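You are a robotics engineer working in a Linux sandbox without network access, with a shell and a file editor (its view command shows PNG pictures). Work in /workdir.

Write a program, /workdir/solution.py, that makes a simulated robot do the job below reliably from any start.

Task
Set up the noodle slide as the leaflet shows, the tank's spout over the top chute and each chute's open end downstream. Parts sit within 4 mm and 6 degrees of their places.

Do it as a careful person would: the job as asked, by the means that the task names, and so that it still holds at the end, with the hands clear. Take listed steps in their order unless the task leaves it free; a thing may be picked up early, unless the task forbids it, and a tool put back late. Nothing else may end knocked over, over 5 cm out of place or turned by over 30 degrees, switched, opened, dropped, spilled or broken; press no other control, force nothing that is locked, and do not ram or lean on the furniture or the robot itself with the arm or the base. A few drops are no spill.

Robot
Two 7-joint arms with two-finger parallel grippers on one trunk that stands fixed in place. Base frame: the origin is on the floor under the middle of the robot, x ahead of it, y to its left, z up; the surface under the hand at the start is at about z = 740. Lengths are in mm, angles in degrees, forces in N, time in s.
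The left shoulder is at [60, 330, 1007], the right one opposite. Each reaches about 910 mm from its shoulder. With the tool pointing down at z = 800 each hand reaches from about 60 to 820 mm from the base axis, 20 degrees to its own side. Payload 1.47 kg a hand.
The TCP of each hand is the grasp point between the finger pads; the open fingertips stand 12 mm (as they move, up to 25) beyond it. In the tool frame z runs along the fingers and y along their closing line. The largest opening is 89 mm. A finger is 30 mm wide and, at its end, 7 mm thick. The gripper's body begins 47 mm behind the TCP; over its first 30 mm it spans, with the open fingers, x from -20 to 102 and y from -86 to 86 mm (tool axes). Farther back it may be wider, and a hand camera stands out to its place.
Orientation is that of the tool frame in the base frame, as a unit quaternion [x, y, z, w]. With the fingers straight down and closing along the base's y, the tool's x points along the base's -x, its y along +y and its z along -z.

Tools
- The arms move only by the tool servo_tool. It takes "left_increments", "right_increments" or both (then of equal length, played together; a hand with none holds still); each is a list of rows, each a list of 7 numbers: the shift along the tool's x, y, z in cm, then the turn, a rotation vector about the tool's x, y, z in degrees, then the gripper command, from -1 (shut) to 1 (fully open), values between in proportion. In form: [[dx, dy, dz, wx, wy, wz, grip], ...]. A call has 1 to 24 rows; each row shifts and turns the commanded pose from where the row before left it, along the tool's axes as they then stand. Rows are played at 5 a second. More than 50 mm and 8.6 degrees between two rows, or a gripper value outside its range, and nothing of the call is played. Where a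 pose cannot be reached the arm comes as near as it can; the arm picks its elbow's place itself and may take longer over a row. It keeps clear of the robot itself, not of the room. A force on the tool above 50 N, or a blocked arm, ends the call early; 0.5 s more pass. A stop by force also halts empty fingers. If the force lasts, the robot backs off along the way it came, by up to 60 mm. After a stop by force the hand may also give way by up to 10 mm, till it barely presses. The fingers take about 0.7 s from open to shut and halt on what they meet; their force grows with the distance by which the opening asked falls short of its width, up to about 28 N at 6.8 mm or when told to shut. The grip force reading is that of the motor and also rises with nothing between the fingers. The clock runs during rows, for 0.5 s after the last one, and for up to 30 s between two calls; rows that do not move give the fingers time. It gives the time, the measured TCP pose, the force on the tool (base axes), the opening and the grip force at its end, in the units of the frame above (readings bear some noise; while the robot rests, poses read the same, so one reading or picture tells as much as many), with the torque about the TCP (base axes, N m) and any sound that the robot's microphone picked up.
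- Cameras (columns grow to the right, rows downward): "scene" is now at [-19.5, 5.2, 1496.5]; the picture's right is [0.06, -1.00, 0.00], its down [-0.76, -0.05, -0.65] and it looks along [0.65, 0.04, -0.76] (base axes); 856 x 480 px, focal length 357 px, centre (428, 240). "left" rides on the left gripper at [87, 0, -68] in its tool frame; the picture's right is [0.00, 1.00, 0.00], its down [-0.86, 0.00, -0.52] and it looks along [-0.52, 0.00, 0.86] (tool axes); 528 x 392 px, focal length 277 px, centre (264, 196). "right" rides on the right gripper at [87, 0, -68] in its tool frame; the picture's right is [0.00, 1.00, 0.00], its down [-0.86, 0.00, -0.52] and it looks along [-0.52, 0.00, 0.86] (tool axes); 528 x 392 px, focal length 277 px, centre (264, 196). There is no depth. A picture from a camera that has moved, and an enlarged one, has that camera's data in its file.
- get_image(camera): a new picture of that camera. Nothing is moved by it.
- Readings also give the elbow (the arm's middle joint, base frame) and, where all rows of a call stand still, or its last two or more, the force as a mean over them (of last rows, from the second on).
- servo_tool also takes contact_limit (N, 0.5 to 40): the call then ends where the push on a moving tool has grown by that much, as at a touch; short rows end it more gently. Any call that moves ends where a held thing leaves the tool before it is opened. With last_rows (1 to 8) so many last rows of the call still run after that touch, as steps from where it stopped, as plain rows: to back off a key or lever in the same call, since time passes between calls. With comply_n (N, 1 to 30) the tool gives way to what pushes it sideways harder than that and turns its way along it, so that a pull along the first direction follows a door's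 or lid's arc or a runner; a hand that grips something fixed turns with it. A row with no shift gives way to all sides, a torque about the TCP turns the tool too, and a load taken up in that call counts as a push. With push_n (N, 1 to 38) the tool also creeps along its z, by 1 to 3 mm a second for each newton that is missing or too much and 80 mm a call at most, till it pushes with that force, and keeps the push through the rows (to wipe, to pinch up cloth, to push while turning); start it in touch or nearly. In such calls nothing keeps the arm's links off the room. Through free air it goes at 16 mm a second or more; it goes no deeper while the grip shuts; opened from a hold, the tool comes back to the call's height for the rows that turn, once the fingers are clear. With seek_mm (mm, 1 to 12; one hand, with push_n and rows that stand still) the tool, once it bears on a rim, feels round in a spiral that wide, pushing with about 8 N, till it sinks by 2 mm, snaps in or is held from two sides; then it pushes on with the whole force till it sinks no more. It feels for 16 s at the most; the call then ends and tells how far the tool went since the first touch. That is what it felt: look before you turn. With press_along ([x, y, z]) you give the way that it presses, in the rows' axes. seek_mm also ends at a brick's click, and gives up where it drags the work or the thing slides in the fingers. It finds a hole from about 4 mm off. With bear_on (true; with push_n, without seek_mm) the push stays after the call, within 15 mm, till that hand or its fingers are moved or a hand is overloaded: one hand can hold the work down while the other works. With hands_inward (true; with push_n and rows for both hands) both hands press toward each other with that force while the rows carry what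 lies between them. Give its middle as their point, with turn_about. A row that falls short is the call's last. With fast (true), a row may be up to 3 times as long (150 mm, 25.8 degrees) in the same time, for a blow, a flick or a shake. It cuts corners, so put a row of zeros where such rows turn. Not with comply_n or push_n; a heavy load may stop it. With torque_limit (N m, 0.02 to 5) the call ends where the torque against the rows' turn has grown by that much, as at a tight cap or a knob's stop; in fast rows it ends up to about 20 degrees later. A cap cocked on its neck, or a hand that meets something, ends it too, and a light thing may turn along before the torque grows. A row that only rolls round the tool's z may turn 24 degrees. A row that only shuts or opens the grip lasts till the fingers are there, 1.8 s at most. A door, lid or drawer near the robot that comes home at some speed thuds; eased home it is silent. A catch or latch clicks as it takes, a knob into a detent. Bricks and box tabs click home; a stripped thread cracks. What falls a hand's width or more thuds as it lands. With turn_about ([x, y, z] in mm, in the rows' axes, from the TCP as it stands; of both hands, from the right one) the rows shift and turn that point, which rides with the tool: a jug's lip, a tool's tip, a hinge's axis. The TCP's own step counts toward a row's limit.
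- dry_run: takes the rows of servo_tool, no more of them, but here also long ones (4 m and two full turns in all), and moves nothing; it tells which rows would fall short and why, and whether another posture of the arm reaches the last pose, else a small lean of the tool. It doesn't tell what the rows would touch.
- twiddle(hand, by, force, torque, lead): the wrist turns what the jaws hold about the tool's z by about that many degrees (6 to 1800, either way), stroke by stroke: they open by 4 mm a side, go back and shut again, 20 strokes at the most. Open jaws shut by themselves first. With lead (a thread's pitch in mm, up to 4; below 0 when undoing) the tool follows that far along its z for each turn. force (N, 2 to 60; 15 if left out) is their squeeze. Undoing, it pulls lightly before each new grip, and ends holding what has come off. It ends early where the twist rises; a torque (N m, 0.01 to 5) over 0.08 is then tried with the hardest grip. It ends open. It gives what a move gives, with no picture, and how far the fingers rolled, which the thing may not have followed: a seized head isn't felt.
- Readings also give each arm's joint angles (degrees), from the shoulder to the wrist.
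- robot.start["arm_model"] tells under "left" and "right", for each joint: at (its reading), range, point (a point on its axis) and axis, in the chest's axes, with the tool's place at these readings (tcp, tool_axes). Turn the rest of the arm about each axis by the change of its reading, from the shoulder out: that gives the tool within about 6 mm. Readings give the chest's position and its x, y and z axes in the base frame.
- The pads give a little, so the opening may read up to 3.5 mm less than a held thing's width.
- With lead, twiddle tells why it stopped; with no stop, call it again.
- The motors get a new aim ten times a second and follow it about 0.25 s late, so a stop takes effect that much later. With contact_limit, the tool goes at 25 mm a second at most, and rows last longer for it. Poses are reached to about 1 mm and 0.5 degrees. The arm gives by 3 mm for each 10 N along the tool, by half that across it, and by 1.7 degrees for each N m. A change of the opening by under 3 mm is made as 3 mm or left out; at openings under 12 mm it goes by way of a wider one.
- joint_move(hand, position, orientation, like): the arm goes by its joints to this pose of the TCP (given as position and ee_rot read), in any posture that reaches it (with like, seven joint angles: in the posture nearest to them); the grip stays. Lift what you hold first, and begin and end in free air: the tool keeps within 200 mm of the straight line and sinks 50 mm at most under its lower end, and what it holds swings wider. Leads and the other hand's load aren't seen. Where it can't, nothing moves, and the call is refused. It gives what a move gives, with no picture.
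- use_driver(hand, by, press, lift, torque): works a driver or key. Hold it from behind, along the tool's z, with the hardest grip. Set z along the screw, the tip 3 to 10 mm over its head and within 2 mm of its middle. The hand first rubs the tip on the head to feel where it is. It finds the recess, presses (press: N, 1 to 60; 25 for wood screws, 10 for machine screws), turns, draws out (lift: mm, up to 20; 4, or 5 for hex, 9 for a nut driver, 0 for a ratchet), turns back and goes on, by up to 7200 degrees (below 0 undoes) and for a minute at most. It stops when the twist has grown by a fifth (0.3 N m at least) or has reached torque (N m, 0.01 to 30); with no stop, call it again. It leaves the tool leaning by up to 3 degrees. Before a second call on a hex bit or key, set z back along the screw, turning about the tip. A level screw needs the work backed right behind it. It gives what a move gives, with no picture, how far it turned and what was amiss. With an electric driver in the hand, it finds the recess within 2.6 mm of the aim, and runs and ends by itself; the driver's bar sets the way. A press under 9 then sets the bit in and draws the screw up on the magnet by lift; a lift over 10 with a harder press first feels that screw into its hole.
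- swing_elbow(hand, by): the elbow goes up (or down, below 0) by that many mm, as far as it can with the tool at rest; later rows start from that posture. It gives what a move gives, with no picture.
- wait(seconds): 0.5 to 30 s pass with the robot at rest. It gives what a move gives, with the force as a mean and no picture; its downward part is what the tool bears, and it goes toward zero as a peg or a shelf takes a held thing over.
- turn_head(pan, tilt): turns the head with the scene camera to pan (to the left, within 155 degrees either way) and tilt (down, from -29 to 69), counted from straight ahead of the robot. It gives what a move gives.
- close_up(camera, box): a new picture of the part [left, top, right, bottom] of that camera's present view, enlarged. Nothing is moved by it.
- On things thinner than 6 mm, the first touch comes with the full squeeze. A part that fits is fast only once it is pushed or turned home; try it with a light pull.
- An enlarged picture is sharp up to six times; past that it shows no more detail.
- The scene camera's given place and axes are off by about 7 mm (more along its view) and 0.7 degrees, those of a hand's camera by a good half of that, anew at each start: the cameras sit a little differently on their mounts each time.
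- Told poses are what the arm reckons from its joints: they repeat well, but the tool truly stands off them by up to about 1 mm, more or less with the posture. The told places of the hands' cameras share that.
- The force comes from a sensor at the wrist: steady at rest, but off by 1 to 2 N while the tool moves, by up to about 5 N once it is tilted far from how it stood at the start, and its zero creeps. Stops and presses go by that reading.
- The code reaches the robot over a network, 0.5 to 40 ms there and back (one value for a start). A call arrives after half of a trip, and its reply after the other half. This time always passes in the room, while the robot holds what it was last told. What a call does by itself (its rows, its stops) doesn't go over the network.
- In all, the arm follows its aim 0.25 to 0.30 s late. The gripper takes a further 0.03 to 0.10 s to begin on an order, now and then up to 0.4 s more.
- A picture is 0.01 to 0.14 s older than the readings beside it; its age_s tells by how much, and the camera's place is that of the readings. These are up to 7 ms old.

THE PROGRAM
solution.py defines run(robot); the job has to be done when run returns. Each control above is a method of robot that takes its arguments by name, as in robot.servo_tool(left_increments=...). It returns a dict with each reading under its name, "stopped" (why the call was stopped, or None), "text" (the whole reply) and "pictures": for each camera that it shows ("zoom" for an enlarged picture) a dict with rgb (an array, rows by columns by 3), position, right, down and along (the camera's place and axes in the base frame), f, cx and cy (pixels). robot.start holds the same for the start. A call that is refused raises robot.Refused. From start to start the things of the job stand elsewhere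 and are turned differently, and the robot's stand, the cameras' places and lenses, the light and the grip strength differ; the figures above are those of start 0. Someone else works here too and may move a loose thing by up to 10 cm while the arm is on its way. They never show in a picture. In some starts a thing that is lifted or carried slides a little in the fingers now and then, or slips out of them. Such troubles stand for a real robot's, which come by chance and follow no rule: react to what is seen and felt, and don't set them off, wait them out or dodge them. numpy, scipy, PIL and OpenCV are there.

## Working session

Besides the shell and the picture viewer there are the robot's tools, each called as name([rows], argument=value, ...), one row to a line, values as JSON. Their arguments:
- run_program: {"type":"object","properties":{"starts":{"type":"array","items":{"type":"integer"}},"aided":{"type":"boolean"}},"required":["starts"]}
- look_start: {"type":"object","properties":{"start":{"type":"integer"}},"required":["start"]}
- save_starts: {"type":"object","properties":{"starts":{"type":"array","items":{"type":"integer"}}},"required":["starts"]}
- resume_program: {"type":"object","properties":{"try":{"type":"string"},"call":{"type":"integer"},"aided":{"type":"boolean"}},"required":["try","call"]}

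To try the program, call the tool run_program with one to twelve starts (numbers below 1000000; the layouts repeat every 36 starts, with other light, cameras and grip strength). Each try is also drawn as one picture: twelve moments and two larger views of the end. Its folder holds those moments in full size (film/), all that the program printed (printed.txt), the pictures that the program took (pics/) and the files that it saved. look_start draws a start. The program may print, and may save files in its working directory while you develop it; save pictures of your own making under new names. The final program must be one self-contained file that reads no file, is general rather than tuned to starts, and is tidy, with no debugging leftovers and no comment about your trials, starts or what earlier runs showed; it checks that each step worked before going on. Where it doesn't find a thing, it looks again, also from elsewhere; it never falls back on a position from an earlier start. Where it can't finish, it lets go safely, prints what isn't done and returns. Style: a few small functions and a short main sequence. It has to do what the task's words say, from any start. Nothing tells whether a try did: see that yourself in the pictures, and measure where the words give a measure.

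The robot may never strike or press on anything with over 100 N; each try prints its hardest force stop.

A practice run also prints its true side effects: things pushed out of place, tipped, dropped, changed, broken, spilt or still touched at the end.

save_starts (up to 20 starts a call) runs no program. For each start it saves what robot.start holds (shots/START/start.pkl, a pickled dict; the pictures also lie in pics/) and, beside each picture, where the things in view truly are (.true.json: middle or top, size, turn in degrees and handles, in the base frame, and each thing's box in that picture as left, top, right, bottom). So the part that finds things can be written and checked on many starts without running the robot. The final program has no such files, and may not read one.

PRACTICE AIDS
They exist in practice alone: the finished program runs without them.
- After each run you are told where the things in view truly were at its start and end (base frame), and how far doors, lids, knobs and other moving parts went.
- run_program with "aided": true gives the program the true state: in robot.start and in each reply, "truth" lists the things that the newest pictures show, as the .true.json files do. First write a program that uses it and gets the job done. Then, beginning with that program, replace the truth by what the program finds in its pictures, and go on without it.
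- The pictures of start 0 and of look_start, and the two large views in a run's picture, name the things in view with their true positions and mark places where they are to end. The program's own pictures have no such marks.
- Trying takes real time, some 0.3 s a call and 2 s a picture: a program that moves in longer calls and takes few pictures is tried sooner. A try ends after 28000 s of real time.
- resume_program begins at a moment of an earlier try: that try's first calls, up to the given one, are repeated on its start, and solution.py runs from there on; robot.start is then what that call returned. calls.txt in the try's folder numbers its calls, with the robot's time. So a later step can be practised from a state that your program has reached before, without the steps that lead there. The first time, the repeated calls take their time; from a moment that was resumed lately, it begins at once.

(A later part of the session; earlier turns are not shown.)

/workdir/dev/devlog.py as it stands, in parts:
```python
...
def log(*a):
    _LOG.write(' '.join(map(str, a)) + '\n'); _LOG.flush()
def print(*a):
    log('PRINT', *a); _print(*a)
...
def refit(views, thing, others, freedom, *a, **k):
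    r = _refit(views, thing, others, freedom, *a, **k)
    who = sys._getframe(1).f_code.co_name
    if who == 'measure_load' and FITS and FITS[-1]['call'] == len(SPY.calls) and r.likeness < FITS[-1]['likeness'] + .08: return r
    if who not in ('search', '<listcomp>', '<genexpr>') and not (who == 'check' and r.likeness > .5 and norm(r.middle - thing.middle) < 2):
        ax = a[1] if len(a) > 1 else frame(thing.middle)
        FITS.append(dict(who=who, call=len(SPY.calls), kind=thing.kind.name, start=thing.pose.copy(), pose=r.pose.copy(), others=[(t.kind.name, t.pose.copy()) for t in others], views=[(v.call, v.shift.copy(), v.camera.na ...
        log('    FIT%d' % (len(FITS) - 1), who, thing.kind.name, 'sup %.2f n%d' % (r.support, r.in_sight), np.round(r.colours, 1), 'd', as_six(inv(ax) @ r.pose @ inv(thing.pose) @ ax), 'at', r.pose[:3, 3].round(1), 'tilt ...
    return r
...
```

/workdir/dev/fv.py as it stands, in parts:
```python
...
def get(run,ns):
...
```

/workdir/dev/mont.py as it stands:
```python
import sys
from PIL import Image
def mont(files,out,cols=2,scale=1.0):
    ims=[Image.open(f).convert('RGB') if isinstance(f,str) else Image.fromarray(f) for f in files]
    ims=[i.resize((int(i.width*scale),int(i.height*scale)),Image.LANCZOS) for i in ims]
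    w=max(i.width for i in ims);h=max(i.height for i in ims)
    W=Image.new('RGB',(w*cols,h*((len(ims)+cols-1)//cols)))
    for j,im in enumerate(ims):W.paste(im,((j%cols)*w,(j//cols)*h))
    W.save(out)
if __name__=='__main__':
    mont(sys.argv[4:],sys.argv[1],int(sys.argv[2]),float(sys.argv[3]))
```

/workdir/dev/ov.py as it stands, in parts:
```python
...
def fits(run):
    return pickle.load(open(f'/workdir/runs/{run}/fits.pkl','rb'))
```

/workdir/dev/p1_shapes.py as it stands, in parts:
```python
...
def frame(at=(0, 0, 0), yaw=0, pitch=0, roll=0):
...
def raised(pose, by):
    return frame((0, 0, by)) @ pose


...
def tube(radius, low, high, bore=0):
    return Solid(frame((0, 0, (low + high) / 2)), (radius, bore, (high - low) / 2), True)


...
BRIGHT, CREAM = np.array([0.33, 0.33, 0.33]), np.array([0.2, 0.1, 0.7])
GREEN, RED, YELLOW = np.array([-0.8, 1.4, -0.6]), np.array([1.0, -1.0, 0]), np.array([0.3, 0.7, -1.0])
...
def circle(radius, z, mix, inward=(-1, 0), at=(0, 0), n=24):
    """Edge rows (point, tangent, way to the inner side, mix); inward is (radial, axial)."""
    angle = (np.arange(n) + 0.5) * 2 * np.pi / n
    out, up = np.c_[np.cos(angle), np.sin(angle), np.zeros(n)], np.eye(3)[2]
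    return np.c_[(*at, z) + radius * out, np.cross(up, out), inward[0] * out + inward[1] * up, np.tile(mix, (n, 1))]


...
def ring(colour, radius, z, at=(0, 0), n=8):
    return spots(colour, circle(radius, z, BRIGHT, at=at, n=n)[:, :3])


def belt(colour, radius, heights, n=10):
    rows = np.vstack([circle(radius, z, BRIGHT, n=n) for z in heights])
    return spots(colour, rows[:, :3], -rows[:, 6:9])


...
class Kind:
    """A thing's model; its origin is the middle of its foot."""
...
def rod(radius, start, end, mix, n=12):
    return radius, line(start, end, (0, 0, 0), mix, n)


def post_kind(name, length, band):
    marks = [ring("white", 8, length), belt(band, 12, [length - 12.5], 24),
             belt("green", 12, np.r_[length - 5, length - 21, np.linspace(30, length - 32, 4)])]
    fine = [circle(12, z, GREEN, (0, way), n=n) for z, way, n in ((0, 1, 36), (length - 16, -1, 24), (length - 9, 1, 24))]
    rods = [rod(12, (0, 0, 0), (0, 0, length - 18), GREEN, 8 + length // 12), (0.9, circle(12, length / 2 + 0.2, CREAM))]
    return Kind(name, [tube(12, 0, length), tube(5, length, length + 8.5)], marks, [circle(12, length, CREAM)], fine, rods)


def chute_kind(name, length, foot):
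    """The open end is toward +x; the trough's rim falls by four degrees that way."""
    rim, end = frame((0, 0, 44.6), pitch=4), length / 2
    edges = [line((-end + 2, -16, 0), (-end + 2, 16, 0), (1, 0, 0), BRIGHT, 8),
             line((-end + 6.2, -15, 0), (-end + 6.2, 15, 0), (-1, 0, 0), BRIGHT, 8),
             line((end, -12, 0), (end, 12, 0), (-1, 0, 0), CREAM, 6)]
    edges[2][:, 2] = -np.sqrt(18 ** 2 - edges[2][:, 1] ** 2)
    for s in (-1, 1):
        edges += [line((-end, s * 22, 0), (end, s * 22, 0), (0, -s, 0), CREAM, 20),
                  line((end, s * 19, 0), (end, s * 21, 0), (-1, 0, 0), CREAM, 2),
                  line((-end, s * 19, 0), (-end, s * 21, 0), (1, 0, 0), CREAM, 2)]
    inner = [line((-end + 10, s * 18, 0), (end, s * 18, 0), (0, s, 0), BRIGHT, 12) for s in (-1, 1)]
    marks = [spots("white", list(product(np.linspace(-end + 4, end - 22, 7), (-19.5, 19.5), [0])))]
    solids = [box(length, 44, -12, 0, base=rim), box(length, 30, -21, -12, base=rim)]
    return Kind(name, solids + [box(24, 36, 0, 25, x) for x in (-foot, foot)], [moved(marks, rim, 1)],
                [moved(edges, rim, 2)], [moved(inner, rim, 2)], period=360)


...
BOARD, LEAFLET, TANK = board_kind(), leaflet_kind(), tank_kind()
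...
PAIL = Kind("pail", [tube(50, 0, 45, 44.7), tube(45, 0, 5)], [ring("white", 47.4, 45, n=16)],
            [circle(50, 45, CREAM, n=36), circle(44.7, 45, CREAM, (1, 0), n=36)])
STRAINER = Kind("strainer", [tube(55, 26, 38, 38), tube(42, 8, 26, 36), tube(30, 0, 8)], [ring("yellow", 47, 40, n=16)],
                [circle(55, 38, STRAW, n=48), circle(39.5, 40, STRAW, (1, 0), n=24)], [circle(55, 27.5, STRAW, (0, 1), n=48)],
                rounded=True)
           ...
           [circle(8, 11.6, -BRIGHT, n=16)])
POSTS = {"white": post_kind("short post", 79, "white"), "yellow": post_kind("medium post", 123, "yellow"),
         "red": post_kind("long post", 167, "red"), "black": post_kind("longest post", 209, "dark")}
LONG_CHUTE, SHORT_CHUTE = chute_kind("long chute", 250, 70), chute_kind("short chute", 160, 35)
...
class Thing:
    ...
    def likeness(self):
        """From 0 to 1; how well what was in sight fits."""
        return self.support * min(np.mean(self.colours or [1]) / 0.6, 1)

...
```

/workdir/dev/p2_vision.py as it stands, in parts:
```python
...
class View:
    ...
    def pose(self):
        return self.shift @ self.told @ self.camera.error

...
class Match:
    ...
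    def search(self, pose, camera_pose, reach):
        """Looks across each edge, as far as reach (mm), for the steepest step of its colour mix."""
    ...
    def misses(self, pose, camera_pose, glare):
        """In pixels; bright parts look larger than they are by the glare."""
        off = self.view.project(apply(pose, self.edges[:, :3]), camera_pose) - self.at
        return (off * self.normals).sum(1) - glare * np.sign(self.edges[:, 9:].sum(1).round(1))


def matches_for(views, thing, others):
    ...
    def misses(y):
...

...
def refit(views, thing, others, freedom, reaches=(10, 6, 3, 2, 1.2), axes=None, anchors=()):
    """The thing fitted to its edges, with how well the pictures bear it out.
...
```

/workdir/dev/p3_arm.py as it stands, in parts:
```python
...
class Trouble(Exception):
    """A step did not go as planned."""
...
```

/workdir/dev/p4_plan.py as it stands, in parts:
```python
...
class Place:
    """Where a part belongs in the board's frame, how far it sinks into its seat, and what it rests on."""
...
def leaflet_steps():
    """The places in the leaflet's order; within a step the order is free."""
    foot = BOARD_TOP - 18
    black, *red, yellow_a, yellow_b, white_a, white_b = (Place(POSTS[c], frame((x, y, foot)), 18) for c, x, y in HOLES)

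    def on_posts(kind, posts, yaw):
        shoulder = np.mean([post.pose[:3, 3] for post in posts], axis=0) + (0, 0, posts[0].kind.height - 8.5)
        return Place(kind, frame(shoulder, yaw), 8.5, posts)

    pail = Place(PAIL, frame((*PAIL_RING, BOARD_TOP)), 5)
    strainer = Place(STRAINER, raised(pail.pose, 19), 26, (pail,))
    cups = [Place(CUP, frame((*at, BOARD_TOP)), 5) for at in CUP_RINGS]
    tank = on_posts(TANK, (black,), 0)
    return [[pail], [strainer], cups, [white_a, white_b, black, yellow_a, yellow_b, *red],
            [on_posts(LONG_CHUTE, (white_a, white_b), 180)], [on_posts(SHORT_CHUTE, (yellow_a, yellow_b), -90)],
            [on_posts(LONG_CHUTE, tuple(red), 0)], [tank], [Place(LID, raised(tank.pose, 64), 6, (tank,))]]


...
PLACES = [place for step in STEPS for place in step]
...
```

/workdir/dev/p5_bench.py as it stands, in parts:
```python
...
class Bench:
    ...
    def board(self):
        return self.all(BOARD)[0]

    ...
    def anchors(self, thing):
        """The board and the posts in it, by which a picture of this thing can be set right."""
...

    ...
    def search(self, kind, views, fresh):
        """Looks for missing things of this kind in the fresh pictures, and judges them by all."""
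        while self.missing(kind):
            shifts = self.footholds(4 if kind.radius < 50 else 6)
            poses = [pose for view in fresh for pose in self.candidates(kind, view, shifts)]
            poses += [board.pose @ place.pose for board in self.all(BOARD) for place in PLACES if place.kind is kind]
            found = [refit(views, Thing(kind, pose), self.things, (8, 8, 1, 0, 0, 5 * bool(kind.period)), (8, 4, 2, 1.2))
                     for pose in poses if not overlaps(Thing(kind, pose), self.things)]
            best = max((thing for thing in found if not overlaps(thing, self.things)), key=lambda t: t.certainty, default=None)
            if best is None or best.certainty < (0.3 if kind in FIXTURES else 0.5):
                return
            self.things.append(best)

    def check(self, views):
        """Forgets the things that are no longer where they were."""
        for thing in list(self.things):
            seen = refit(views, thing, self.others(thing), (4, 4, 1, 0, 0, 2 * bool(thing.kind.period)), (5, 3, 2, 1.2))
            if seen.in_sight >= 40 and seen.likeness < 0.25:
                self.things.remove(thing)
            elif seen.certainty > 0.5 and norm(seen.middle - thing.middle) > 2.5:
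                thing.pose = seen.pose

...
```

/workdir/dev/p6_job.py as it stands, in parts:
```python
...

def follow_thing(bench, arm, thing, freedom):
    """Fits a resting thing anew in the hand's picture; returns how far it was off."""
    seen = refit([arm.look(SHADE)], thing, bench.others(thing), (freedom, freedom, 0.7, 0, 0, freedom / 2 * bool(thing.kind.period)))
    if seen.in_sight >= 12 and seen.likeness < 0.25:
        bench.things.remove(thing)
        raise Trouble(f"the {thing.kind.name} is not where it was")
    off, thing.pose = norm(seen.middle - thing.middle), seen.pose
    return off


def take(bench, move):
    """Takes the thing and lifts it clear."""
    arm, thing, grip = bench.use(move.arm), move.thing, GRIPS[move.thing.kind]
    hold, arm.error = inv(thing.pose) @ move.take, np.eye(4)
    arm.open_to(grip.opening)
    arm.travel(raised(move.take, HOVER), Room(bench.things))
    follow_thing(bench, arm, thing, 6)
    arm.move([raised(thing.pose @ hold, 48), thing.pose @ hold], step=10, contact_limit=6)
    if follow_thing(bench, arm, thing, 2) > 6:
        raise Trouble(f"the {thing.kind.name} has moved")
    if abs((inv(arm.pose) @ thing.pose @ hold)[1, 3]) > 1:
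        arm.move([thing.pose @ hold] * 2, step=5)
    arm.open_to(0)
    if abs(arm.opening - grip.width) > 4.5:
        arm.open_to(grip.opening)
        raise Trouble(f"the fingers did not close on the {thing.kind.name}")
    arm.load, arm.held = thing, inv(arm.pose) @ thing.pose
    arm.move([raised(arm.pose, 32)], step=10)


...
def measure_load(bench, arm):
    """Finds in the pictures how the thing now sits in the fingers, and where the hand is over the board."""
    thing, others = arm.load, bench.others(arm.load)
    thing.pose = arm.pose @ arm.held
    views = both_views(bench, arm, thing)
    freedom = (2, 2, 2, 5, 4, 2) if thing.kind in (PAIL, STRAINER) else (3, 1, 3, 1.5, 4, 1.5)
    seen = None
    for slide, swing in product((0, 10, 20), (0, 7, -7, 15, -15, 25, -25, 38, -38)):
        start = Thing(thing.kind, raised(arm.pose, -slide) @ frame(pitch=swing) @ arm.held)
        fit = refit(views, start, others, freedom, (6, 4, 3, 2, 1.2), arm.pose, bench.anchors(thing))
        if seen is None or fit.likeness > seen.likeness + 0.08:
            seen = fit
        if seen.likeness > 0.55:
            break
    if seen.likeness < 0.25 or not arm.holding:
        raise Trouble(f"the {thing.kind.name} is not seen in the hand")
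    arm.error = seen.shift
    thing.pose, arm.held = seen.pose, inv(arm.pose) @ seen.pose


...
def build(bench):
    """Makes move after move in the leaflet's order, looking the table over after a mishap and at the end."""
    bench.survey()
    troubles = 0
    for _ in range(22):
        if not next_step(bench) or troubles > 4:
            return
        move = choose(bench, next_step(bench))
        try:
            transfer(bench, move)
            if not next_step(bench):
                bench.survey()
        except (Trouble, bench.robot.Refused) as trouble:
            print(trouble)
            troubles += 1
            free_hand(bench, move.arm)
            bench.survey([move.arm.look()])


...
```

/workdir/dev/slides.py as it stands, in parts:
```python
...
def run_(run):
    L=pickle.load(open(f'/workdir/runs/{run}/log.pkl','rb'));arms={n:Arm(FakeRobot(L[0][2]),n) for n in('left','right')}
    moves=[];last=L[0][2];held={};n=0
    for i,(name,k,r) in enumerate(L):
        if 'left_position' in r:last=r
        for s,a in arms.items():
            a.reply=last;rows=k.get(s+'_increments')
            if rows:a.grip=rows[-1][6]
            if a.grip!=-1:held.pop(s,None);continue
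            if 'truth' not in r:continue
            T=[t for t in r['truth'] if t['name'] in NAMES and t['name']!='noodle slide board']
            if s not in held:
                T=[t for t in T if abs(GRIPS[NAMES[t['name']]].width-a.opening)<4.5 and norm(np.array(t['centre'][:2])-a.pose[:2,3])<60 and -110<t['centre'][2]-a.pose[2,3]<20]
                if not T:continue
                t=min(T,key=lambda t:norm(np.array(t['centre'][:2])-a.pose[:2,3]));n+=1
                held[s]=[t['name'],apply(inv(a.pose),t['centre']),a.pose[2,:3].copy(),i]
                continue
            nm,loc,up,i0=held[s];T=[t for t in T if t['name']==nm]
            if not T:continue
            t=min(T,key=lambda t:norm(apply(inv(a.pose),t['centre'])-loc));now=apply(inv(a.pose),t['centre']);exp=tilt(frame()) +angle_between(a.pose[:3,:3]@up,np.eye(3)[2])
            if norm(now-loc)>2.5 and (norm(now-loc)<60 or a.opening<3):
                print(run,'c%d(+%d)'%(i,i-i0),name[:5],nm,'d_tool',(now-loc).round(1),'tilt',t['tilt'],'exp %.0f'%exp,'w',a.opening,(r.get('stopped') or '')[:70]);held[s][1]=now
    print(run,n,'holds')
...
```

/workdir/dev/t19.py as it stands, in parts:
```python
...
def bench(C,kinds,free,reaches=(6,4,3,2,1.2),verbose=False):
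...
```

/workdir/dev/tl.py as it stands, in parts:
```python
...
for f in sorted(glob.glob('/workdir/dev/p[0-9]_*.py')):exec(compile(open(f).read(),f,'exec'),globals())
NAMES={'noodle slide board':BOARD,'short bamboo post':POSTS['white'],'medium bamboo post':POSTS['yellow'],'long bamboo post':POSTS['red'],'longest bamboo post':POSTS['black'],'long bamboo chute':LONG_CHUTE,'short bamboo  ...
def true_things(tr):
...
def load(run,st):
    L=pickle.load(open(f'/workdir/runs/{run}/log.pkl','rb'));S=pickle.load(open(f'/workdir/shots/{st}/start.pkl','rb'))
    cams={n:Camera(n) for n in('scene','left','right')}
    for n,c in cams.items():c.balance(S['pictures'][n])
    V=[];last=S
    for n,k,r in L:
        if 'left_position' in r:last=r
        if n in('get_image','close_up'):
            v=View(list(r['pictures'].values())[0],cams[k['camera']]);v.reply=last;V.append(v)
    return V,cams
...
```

View /workdir/pics/m.png

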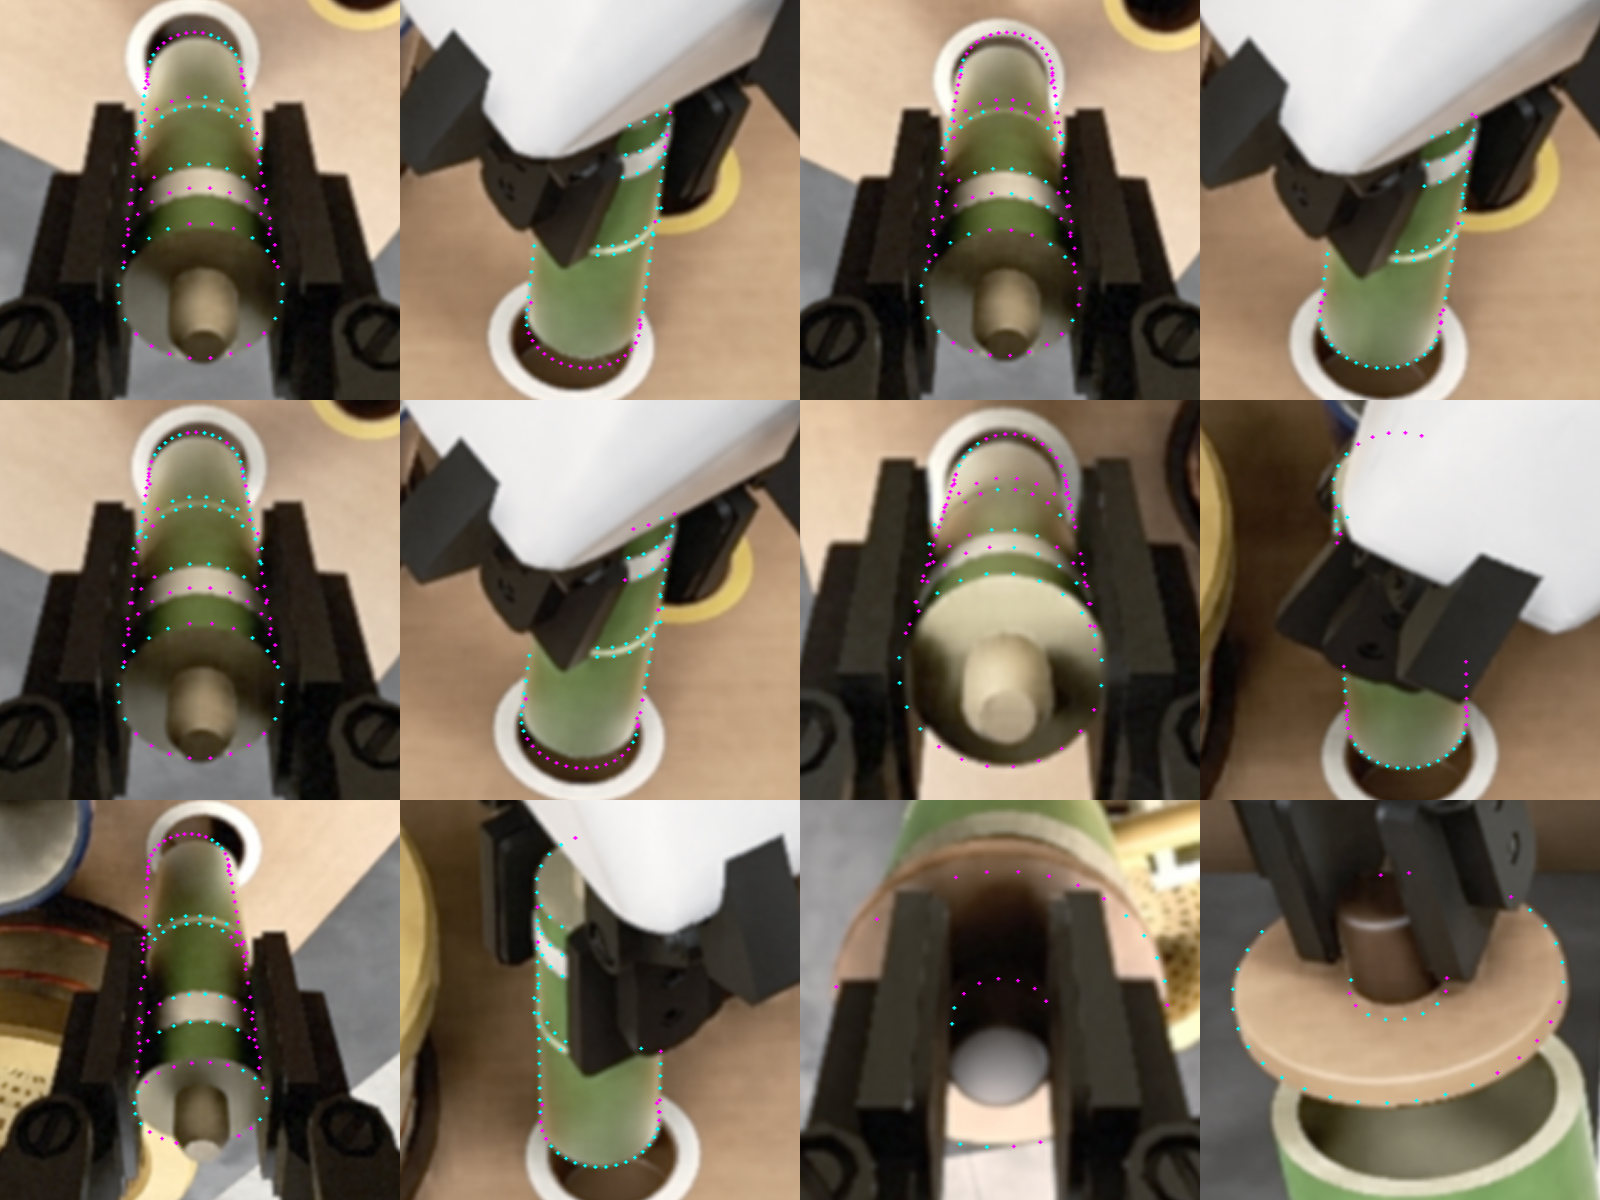

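```bash
cd /workdir/dev && python3 - <<'E'
from fv import *
import collections
L=pickle.load(open('/workdir/runs/011_start1/log.pkl','rb'));seen=set()
for n,k,r in L:
    for t in r.get('truth',[]):
        if t['name'] in('tank lid','bamboo water tank') and t['tilt']<2 and (t['centre'][2]>985 or t['centre'][2]<777):
            key=(t['name'],t['centre'][2],tuple(t['foot_top_z']),tuple(t['size']))
            if key not in seen and (t['name']=='tank lid' and t['centre'][2]<1034 or t['centre'][2] in(775,989)):seen.add(key);print(key)
del L
R=collections.defaultdict(list)
for st in (0,1,2,3,5,7):
    run=f'011_start{st}';F=pickle.load(open(f'/workdir/runs/{run}/fits.pkl','rb'))
    ns=[i for i,f in enumerate(F) if f['who']=='transfer' and 'post' in f['kind']]
    for f,vs,t0,t1,oth in get(run,ns):
        v=vs[1];board=[o for o in oth if o.kind is BOARD][0];L=t1.kind.height-8.5
        b=refit([v],board,[o for o in oth if o is not board]+[t1],(1,1,.3,0,0,.2),(3,2,1.2),frame(t1.middle));v.shift=board.pose@inv(b.pose)
        pl=min((p for p in PLACES if p.kind is t1.kind),key=lambda p:norm((board.pose@p.pose-t1.pose)[:3,3]));t=Thing(t1.kind,board.pose@pl.pose)
        for m in matches_for([v],t,oth):
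            m.search(t.pose,v.pose,2);e=m.edges;ms=m.misses(t.pose,v.pose,0)
            dz=(m.misses(raised(t.pose,1),v.pose,0)-ms)
            for nm,z in (('top',L),('b1',L-9),('b0',L-16),('node',L/2+.2)):
                s=m.found&(abs(e[:,2]-z)<1)&(abs(e[:,5])<.1)&(abs(dz)>.5*abs(dz).max())
                if s.sum()>2:R[(t.kind.name,nm)].append(round(float(np.mean(-ms[s]/dz[s])),1))
for k in sorted(R):print(k,R[k])
E
```

```text
('bamboo water tank', 775.0, (740.0, 810.0), (87.0, 52.0, 70.0))
('bamboo water tank', 989.0, (954.0, 1025.0), (87.0, 52.0, 70.0))
('bamboo water tank', 989.0, (954.0, 1024.0), (87.0, 52.0, 70.0))
('long post', 'b0') [-0.2, -0.2, -0.3, -0.4]
('long post', 'b1') [-0.2, -0.2, -0.2, -0.3]
('long post', 'node') [-0.1, -0.3, -0.2, -0.4]
('long post', 'top') [-0.8, -0.5, -0.8, -1.1]
('longest post', 'b0') [-0.2, -1.8]
('longest post', 'b1') [-0.7, -1.6]
('longest post', 'node') [-0.7, -1.8]
('longest post', 'top') [-1.1, -1.4]
('medium post', 'b0') [0.7, -0.3, 0.8, 0.6, 0.2, 0.6, 1.0]
('medium post', 'b1') [1.3, 0.5, 1.5, 1.1, 0.8, 1.3, 1.5]
('medium post', 'node') [0.3, -0.5, 0.6, 0.3, -0.1, 0.6, 0.9]
('medium post', 'top') [0.4, -0.4, 0.4, 0.3, 0.5, 0.4, 0.6]
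('short post', 'b0') [-1.0, 0.2, -1.4, 0.4, 0.4, -1.2, -1.4, -0.2]
('short post', 'b1') [-0.2, 1.2, -0.4, 1.0, 1.2, -0.7, -0.7, 0.3]
('short post', 'node') [-0.7, 0.6, -1.5, 0.3, 0.4, -1.6, -1.2, -0.1]
('short post', 'top') [-1.3, -0.0, -1.8, -0.1, -0.2, -1.7, -1.6, -0.7]
```

```bash
cd /workdir/dev && cat > moved.py <<'E'
"things that moved while not held"
from tl import *
def run_(run):
    L=pickle.load(open(f'/workdir/runs/{run}/log.pkl','rb'));last=L[0][2];known=[];grip={'left':1,'right':1};busy=-9
    for i,(name,k,r) in enumerate(L):
        if 'left_position' in r:last=r
        for s in grip:
            if k.get(s+'_increments'):grip[s]=k[s+'_increments'][-1][6]
        T=r.get('truth',[]);new=[t for t in T if not any(o[0]==t['name'] and norm(np.subtract(o[1],t['centre']))<5 for o in known)]
        for t in new:
            c=np.array(t['centre']);hands={s:np.array(last[s+'_position']) for s in grip};s=min(hands,key=lambda s:norm(hands[s]-c))
            near=norm((hands[s]-c)[:2])<70 and grip[s]==-1
            old=[o for o in known if o[0]==t['name'] and not any(x['name']==o[0] and norm(np.subtract(o[1],x['centre']))<5 for x in T)]
            o=min(old,key=lambda o:norm(np.subtract(o[1],c)),default=None)
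            if o and (near or norm(np.subtract(o[1],c))<130 and len([x for x in known if x[0]==t['name']])>=(2 if t['name'] in('dipping cup','long bamboo chute','short bamboo post','medium bamboo post','long bamboo post') else 1)):
                known.remove(o)
                if not near:print(run,'c%d t%.0f'%(i,last['t']),t['name'],o[1],'->',t['centre'],'tilt',t['tilt'],'hand',s,(hands[s]-o[1]).round(),'g%.1f'%grip[s])
            known.append((t['name'],t['centre']))
for r in sys.argv[1:]:run_(r)
E
python3 moved.py $(cd ../runs; ls -d 009* 010* 011*) 2>&1 | cut -c1-200 | head -40
```

```text
009_start0 c123 t201 woven strainer [513.0, 192.0, 810.0] -> [514.0, 193.0, 803.0] tilt 0 hand right [-43.  -6.  30.] g-0.1
010_start0 c135 t213 dipping cup [437.0, -181.0, 765.0] -> [499.0, -200.0, 765.0] tilt 0 hand right [-1. -0. 25.] g0.7
```

```bash
cd /workdir/dev && cat > ed.py <<'E'
def sub(f,a,b):
    s=open(f).read();assert s.count(a)==1,(f,s.count(a),a);open(f,'w').write(s.replace(a,b))
def between(f,a,b,new):
    s=open(f).read();i=s.index(a);j=s.index(b,i) if b else len(s);open(f,'w').write(s[:i]+new+s[j:])
P1,P2,P3,P4,P5,P6='p1_shapes.py','p2_vision.py','p3_arm.py','p4_plan.py','p5_bench.py','p6_job.py'
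E
python3 - <<'E'
from ed import *
between(P1,'def post_kind(','def chute_kind(','''PEG = 10.0


def post_kind(name, length, band):
    marks = [ring("white", 8, length), belt(band, 12, [length - 12], 24),
             belt("green", 12, np.r_[length - 4.5, length - 20, np.linspace(30, length - 32, 4)])]
    fine = [circle(12, z, GREEN, (0, way), n=n) for z, way, n in ((0.5, 1, 36), (length - 15.4, -1, 24), (length - 8, 1, 24))]
    rods = [rod(12, (0, 0, 0), (0, 0, length - 18), GREEN, 8 + length // 12), (0.9, circle(12, length / 2 + 0.4, CREAM))]
    return Kind(name, [tube(12, 0, length), tube(5, length, length + PEG)], marks, [circle(12, length, CREAM)], fine, rods)


''')
sub(P1,'''post_kind("short post", 79, "white"), "yellow": post_kind("medium post", 123,''','''post_kind("short post", 78, "white"), "yellow": post_kind("medium post", 122,''')
sub(P1,'''post_kind("long post", 167, "red"), "black": post_kind("longest post", 209,''','''post_kind("long post", 166, "red"), "black": post_kind("longest post", 208,''')
sub(P1,"return self.support * min(np.mean(self.colours or [1]) / 0.6, 1)","return self.support * (0.6 + 0.4 * min(np.mean(self.colours or [1]) / 0.6, 1))")
sub(P4,"posts[0].kind.height - 8.5)\n        return Place(kind, frame(shoulder, yaw), 8.5, posts)","posts[0].kind.height - PEG)\n        return Place(kind, frame(shoulder, yaw), PEG, posts)")
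sub(P4,"raised(tank.pose, 64), 6,","raised(tank.pose, 63), 7,")
sub(P5,"(8, 8, 1, 0, 0, 5 * bool(kind.period))","(8, 8, 0.3, 0, 0, 5 * bool(kind.period))")
sub(P5,"(4, 4, 1, 0, 0, 2 * bool(thing.kind.period))","(4, 4, 0.3, 0, 0, 2 * bool(thing.kind.period))")
sub(P5,"norm(seen.middle - thing.middle) > 2.5","norm(seen.middle - thing.middle) > 3.5")
between(P6,"    freedom = (2, 2, 2, 5, 4, 2) if","    arm.error = seen.shift",'''    loose = (2, 2, 2, 5, 4, 2) if thing.kind in (PAIL, STRAINER) else (3, 0.8, 3, 1, 4, 1)
    tight = (1.5, 1.5, 2, 4, 2, 1.5) if thing.kind in (PAIL, STRAINER) else (2, 0.7, 2.5, 0.4, 1, 0.6)
    seen = None
    for freedom, slide, swing in [(tight, 0, 0), *product([loose], (4, 12, 22), (0, 7, -7, 15, -15, 25, -25, 38, -38))]:
        start = Thing(thing.kind, raised(arm.pose, -slide) @ frame(pitch=swing) @ arm.held)
        fit = refit(views, start, others, freedom, (6, 4, 3, 2, 1.2), arm.pose, bench.anchors(thing))
        if seen is None or fit.likeness > seen.likeness + 0.06:
            seen = fit
        if slide and seen.likeness > 0.5:
            break
    if seen.likeness < 0.22 or not arm.holding:
        raise Trouble(f"the {thing.kind.name} is not seen in the hand")
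''')
sub(P6,"if seen.in_sight >= 12 and seen.likeness < 0.25:","if seen.in_sight >= 12 and seen.likeness < least:")
sub(P6,"def follow_thing(bench, arm, thing, freedom):","def follow_thing(bench, arm, thing, freedom, least):")
sub(P6,"follow_thing(bench, arm, thing, 6)","follow_thing(bench, arm, thing, 6, 0.33)")
sub(P6,"follow_thing(bench, arm, thing, 2) > 6","follow_thing(bench, arm, thing, 2, 0.15) > 6")
sub(P6,"range(22)","range(26)")
sub('devlog.py',"FITS[-1]['likeness'] + .08","FITS[-1]['likeness'] + .06")
E
sh mk.sh devlog.py; (python3 t6.py 0 1 4 6 2>&1 | cut -c1-400)
```

```text
   missing ['short post', 'tank']
   missing ['tank']
0 17.1s  lt 1.00 e0/0 rk 0.86 e0/0 tn 0.83 e0/0 lgce 0.99 e1/0 lgce 0.90 e2/0 stce 0.94 e1/0 pl 0.99 e2/0 sr 0.74 e2/0 cp 0.93 e2/0 cp 0.92 e2/0 ltpt 0.81 e1/0 lgpt 0.93 e1/0 lgpt 0.92 e1/0 mmpt 0.85 e1/0 mmpt 0.83 e1/0 stpt 0.79 e1/0 ld 1.00 e0/0 stpt 0.65 e2/0 tk 0.93 e3/1
   missing ['short post']
1 21.1s  lt 0.96 e0/0 rk 0.88 e0/0 tn 0.89 e0/0 lgce 0.95 e2/0 lgce 0.94 e3/0 stce 0.97 e4/0 pl 1.00 e2/0 sr 0.76 e4/0 cp 0.94 e4/0 cp 0.92 e2/0 ltpt 0.88 e3/0 lgpt 0.93 e2/0 lgpt 0.93 e2/0 mmpt 0.88 e4/0 mmpt 0.84 e4/0 stpt 0.73 e2/0 tk 0.97 e2/1 ld 1.00 e0/0 stpt 0.71 e0/0
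   missing ['short post']
4 26.5s  lt 0.90 e0/0 rk 0.75 e0/0 tn 0.86 e0/0 lgce 0.96 e3/0 lgce 0.96 e4/1 stce 0.93 e4/1 pl 1.00 e3/0 sr 0.74 e4/0 cp 0.97 e2/0 cp 0.96 e3/0 ltpt 0.81 e4/0 lgpt 0.91 e2/0 lgpt 0.89 e3/0 mmpt 0.86 e4/0 mmpt 0.82 e4/0 stpt 0.74 e3/0 tk 0.97 e5/0 ld 1.00 e0/0 stpt 0.67 e4/0
   missing ['short post']
   missing ['short post']
   missing ['short post']
   missing ['short post']
   missing ['short post']
   missing ['short post']
   missing ['short post']
6 28.1s  lt 0.99 e0/0 rk 0.89 e0/0 tn 0.81 e0/0 lgce 0.95 e1/0 lgce 0.95 e1/0 stce 0.94 e2/0 pl 1.00 e1/0 sr 0.75 e1/0 cp 0.89 e1/0 cp 0.89 e1/0 ltpt 0.87 e1/0 lgpt 0.93 e1/0 lgpt 0.84 e1/0 mmpt 0.83 e0/0 mmpt 0.81 e0/0 stpt 0.73 e1/0 tk 0.97 e1/0 ld 1.00 e0/0
```

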